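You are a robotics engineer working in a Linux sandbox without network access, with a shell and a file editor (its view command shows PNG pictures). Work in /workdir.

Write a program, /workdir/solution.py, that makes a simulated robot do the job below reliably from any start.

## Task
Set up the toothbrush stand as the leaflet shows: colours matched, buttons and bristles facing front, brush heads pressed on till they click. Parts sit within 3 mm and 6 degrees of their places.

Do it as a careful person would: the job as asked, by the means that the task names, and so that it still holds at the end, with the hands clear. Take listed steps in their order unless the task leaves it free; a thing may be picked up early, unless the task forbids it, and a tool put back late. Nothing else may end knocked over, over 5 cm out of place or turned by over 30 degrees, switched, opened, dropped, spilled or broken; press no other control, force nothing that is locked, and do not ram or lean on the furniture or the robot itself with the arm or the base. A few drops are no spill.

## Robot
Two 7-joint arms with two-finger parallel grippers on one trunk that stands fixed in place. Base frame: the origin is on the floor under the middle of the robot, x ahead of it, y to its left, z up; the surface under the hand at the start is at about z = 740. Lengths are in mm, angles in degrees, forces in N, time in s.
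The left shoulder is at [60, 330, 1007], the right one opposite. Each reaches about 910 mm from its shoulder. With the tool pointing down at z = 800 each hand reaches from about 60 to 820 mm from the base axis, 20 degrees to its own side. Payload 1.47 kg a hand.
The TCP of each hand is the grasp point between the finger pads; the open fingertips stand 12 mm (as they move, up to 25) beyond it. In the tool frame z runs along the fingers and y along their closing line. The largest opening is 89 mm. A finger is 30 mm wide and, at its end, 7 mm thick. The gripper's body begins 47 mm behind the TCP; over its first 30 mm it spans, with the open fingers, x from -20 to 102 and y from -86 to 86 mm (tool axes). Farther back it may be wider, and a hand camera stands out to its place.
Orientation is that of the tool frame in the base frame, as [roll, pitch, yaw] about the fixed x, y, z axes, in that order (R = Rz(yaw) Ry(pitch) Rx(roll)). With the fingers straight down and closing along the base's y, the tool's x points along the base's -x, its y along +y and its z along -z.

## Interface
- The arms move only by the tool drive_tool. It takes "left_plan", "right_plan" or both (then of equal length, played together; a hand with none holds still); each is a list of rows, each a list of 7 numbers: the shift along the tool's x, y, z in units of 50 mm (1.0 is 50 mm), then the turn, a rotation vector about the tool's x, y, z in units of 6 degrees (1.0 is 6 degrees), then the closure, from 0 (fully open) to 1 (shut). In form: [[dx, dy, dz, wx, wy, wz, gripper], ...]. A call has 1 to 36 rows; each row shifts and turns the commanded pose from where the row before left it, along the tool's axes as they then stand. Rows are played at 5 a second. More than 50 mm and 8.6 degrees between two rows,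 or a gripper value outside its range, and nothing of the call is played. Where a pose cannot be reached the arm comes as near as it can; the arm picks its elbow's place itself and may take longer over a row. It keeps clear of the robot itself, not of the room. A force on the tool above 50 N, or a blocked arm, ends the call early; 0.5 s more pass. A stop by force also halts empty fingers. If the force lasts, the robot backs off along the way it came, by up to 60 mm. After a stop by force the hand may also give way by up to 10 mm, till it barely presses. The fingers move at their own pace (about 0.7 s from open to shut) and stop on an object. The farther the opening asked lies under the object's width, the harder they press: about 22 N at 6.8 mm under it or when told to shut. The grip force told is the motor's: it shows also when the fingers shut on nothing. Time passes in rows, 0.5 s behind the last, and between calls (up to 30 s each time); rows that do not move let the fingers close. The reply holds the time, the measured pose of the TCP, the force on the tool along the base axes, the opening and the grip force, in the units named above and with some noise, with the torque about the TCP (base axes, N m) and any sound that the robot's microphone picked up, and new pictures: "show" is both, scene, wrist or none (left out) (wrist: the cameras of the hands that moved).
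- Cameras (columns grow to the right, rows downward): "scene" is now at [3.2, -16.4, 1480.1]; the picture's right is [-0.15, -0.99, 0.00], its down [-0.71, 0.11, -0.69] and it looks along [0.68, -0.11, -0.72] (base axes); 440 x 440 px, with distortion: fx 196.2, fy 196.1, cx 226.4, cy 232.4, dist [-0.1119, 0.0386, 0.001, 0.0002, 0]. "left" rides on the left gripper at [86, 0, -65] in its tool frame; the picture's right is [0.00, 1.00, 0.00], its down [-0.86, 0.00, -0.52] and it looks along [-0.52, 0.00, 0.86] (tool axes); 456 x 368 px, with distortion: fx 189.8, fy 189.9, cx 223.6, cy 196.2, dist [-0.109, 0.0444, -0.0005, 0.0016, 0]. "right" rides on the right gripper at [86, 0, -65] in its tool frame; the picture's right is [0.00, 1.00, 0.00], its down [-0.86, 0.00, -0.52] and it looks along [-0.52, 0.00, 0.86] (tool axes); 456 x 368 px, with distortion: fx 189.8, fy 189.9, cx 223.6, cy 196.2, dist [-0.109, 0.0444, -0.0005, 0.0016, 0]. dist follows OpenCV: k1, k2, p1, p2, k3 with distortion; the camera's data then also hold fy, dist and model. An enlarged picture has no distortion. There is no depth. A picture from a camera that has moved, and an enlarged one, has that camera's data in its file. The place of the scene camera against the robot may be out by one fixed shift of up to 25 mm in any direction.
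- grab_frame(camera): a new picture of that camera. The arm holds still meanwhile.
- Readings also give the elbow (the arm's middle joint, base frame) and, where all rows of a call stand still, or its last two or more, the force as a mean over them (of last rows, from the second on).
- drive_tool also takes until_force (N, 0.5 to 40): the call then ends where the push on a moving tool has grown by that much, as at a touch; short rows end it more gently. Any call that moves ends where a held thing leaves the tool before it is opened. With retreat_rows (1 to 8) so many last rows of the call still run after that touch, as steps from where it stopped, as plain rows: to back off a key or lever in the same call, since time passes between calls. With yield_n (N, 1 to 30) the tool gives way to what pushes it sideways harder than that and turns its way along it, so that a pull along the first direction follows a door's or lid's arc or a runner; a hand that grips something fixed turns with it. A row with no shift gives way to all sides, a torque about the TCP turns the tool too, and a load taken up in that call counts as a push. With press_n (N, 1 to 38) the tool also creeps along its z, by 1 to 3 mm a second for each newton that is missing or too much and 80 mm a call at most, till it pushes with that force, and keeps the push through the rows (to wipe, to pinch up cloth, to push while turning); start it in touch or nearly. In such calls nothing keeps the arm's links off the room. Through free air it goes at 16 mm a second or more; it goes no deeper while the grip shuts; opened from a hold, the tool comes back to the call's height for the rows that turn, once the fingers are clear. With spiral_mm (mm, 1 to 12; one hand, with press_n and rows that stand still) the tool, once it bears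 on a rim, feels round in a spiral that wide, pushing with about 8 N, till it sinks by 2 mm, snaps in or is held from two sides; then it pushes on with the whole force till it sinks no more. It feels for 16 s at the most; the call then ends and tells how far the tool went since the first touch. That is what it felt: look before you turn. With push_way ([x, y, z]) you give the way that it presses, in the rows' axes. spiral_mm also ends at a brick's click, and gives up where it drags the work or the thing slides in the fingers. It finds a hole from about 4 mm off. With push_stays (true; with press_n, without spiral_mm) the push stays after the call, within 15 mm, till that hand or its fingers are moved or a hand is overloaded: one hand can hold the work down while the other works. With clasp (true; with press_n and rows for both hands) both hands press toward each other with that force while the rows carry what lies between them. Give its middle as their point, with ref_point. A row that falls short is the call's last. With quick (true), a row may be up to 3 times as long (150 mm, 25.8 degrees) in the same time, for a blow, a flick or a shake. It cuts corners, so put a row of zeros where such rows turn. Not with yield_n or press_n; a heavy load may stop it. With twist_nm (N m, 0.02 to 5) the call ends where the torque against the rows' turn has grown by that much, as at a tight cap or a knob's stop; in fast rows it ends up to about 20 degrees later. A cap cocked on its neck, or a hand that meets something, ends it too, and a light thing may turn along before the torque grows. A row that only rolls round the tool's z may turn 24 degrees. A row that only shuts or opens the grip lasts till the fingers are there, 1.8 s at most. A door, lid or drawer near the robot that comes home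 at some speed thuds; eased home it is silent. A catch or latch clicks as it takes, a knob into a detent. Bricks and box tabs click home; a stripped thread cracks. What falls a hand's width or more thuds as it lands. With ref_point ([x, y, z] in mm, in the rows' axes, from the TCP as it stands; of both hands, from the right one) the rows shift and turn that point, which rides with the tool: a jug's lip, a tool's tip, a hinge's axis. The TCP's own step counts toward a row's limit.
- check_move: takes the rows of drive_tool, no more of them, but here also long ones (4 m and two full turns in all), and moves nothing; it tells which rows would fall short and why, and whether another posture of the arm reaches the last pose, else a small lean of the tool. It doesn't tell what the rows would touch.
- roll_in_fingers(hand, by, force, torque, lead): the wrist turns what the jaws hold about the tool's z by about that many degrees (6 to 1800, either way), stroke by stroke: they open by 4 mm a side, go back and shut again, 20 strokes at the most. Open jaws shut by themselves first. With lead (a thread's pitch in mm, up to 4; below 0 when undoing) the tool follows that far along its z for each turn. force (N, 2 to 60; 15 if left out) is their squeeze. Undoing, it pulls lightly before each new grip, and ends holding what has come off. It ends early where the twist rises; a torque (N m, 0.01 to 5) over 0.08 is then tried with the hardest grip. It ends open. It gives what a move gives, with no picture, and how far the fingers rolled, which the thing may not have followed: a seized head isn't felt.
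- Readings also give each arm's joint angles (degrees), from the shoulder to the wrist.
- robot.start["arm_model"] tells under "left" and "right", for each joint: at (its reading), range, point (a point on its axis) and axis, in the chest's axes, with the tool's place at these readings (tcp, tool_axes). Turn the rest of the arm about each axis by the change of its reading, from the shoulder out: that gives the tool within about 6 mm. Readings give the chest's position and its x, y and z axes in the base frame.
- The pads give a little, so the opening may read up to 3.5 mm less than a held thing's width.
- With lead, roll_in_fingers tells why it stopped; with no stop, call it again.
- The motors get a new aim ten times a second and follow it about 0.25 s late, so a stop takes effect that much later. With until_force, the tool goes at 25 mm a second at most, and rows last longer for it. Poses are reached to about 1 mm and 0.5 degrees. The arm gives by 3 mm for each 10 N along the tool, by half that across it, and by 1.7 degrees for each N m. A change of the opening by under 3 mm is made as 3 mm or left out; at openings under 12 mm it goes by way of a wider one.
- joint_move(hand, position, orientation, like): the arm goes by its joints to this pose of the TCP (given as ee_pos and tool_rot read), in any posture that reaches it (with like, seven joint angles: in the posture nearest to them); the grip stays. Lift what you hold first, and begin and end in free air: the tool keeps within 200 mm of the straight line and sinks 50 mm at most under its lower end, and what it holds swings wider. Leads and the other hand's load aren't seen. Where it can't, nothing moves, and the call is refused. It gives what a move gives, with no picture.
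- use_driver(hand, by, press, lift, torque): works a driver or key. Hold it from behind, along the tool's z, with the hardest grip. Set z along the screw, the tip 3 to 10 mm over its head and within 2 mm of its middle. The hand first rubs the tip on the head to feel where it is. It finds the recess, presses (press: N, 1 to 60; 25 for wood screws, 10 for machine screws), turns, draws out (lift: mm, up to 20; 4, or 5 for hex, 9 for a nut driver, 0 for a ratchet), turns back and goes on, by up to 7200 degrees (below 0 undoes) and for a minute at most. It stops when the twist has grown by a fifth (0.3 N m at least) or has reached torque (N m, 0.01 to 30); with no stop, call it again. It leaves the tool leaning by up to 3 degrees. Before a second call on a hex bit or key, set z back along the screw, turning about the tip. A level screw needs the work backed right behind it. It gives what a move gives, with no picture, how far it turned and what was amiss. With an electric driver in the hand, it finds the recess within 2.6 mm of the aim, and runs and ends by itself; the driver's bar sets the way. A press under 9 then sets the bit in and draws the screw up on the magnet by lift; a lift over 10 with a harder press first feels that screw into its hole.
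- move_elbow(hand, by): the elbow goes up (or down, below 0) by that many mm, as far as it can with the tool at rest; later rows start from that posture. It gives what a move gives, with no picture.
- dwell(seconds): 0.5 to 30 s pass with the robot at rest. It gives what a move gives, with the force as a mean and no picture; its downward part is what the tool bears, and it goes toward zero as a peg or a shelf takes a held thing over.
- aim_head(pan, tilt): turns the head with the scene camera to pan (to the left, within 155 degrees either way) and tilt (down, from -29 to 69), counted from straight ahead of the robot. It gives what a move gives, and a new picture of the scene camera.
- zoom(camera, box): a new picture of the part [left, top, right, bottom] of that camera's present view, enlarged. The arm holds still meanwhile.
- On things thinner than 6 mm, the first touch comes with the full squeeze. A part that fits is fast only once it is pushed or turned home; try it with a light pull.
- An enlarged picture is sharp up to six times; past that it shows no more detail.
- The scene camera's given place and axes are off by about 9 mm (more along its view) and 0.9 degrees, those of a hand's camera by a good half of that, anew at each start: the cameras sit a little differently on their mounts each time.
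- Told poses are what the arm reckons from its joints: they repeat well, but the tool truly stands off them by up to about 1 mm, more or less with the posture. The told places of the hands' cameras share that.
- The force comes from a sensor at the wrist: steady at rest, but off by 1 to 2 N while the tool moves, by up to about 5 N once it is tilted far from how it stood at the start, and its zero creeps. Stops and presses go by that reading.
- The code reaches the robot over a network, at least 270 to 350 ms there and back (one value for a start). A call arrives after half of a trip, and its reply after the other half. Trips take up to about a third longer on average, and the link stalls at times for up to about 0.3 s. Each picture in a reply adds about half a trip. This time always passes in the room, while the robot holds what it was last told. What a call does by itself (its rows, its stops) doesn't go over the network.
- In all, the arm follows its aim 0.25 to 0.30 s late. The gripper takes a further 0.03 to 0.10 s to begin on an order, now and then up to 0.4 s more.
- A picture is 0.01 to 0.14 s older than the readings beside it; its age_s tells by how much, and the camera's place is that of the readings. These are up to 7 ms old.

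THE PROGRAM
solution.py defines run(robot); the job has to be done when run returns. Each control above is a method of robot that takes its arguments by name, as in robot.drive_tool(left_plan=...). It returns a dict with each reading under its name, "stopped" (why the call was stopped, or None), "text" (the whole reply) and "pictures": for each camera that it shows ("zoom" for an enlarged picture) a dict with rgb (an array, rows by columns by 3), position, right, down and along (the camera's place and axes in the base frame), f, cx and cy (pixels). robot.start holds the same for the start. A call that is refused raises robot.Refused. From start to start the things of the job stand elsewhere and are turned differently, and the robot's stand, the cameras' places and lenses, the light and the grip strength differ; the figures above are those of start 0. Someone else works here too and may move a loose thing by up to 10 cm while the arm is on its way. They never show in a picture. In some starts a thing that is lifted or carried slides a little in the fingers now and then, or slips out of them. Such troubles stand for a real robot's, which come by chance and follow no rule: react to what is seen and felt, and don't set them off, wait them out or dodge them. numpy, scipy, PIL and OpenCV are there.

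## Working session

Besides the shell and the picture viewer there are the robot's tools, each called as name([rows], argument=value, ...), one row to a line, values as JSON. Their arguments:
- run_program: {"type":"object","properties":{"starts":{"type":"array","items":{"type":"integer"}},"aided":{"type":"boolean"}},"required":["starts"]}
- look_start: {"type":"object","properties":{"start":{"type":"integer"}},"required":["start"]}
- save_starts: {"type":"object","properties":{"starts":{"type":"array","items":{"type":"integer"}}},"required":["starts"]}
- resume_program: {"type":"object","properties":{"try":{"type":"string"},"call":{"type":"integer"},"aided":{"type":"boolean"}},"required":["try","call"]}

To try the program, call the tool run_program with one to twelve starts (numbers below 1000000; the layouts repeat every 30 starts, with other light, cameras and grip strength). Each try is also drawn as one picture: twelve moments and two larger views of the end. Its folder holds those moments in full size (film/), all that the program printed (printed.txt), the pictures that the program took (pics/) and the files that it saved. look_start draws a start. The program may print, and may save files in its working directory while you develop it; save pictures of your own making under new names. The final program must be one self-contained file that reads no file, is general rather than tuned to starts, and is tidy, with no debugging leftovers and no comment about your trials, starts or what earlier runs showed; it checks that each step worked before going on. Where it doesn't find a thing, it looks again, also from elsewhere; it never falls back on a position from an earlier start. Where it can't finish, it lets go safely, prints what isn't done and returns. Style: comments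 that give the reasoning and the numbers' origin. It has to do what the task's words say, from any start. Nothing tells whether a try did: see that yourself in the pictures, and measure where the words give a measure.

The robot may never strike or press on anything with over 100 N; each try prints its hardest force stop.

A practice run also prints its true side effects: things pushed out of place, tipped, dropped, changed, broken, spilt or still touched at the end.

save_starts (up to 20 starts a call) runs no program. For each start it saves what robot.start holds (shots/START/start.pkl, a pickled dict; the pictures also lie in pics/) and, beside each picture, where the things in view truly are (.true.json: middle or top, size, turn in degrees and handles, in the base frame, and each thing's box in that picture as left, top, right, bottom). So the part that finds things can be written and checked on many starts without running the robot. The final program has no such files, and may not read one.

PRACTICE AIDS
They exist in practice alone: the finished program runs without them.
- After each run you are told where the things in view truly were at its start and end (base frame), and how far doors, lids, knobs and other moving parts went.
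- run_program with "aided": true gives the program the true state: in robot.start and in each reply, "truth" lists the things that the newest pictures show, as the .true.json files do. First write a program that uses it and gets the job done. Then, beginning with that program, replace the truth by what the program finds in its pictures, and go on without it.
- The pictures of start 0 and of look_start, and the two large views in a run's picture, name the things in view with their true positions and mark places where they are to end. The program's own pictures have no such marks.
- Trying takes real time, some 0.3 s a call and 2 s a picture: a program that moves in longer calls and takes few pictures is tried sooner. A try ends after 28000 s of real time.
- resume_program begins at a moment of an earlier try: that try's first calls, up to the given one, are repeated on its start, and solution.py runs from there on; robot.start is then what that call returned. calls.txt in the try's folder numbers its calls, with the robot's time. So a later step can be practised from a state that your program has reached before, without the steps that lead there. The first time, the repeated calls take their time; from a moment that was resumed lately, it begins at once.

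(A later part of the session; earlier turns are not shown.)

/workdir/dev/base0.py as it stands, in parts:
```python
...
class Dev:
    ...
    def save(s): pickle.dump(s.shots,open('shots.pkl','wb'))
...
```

View /workdir/tmp/t.png

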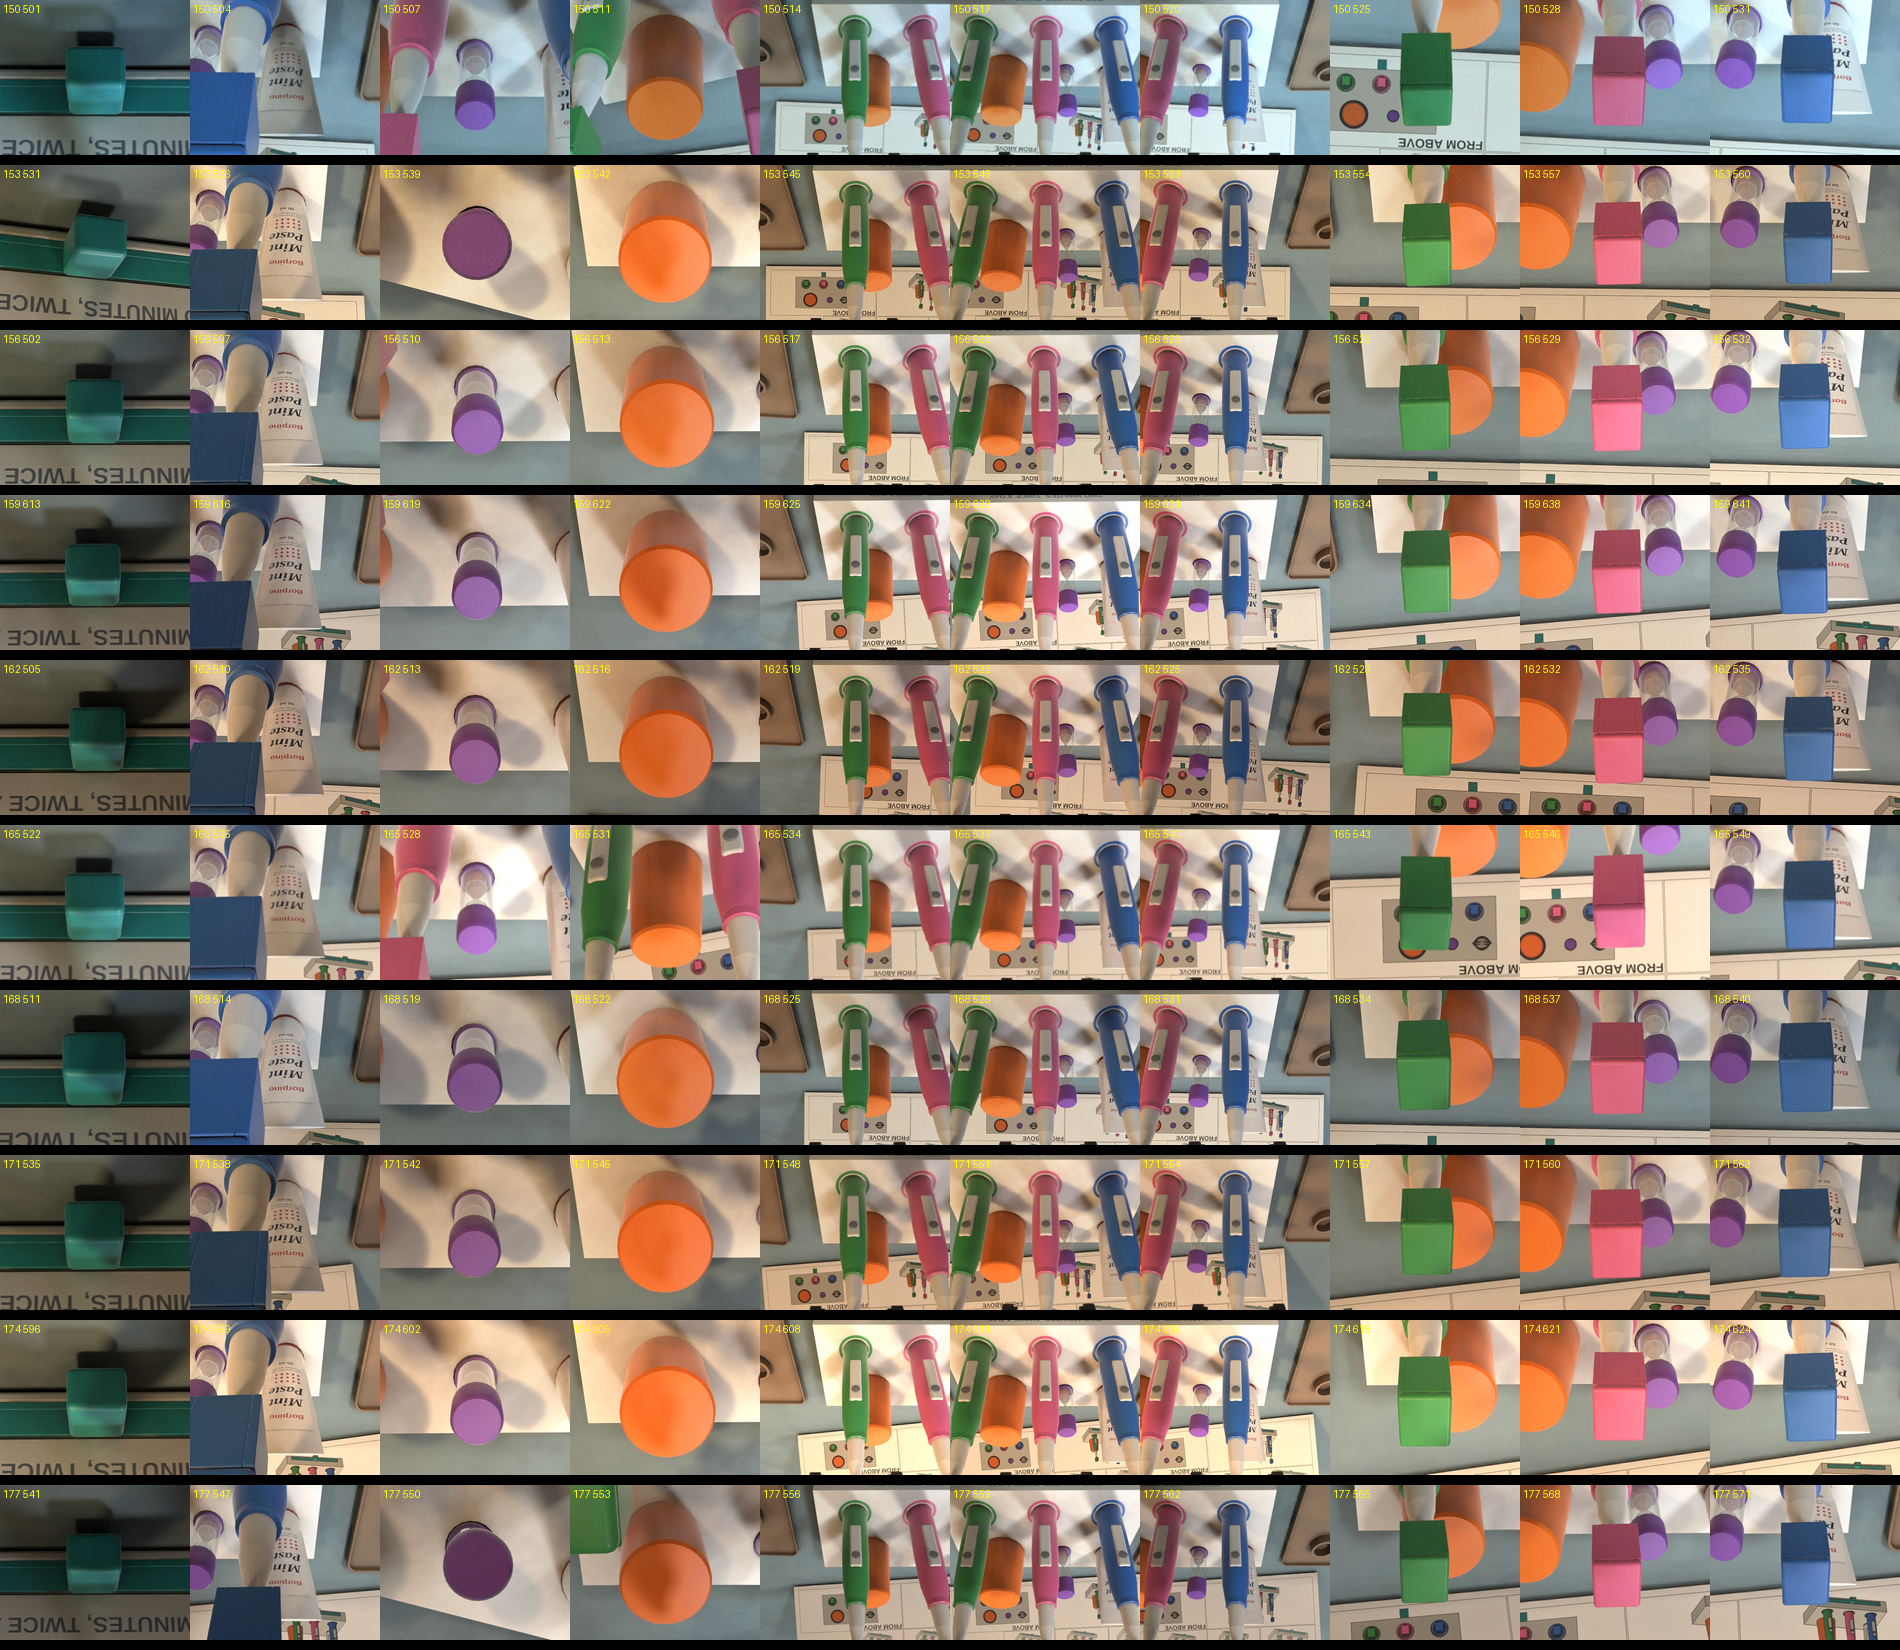

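```bash
cd /workdir && export OMP_NUM_THREADS=1 && python3 - <<'E'
from PIL import Image, ImageDraw
import glob
def tile(f,label,W):
    p=Image.open(f).convert('RGB'); s=W/max(p.size); p=p.resize((int(p.width*s),int(p.height*s)),Image.LANCZOS)
    ImageDraw.Draw(p).text((3,3),label,fill=(255,255,0)); return p
def sheet(fs,out,W,cols):
    h=int(W*0.83); im=Image.new('RGB',(W*cols,h*((len(fs)+cols-1)//cols)))
    for i,f in enumerate(fs): im.paste(tile(f,f.split('start')[1][:3]+' '+f[-12:-9],W),(i%cols*W,i//cols*h))
    im.save(out)
g=lambda k:sorted(glob.glob(f'runs/037_start{k}/pics/*_zoom.png'))
sheet(g(171)[-38:-10]+g(177)[-38:-10],'tmp/t.png',200,7)
sheet(g(159)[22:-10],'tmp/t2.png',140,13)
E
```

```text
(no output)
```

View /workdir/tmp/t.png

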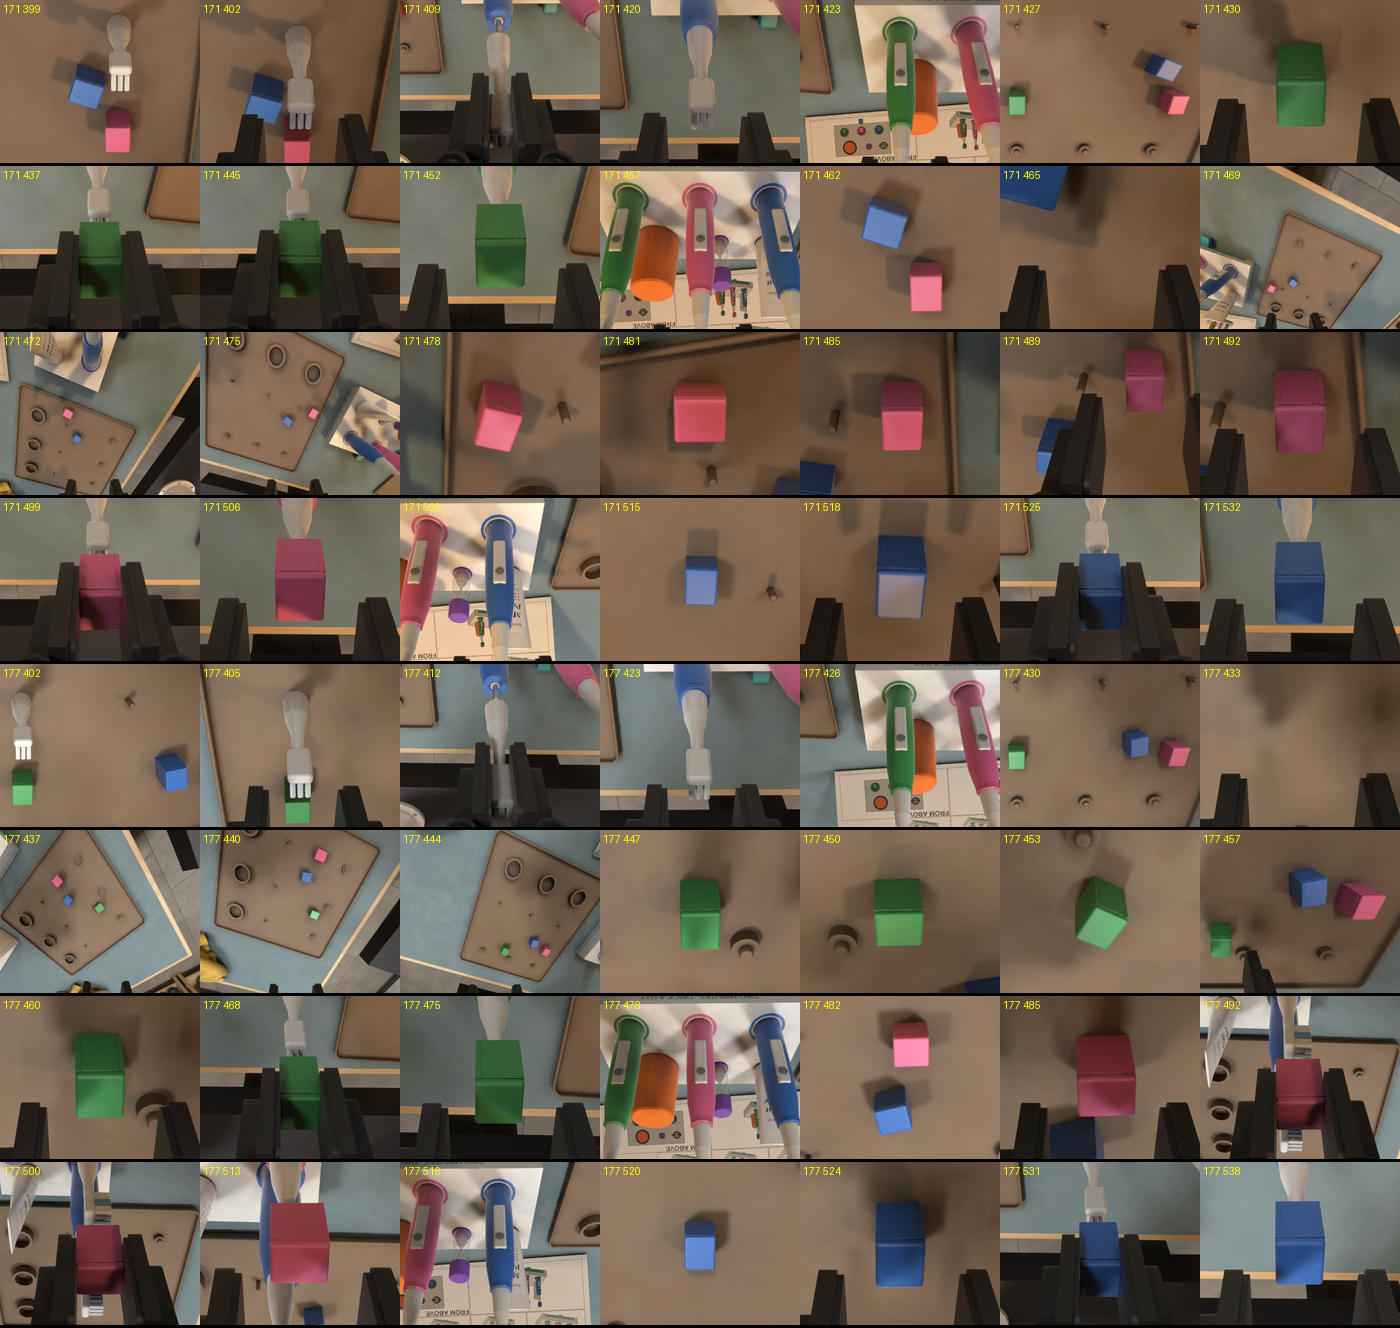

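View /workdir/tmp/t2.png

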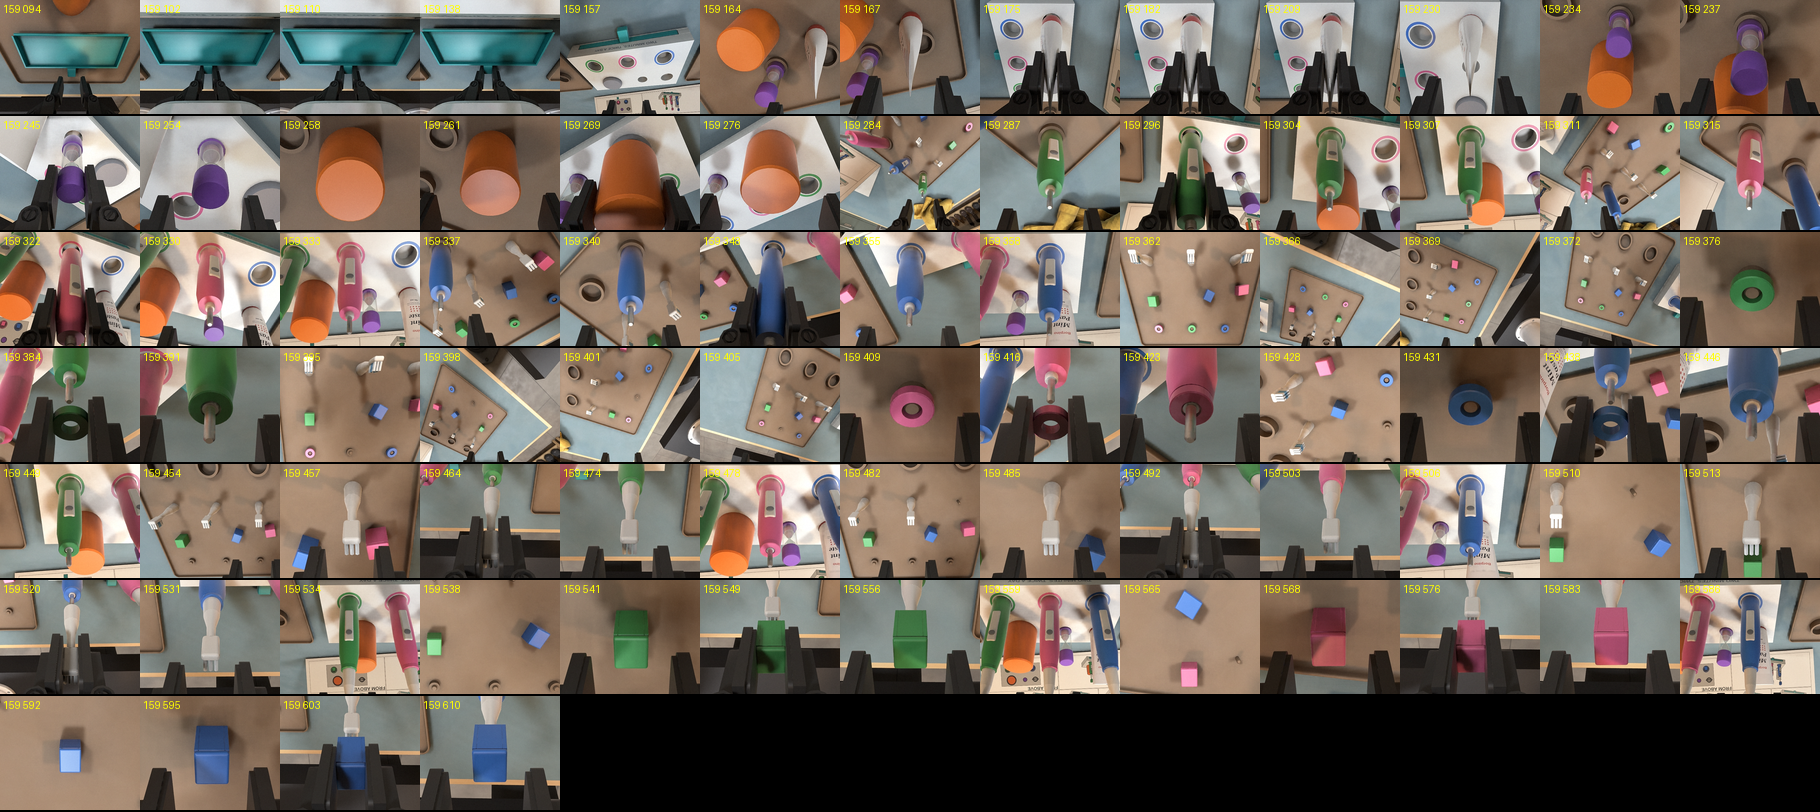

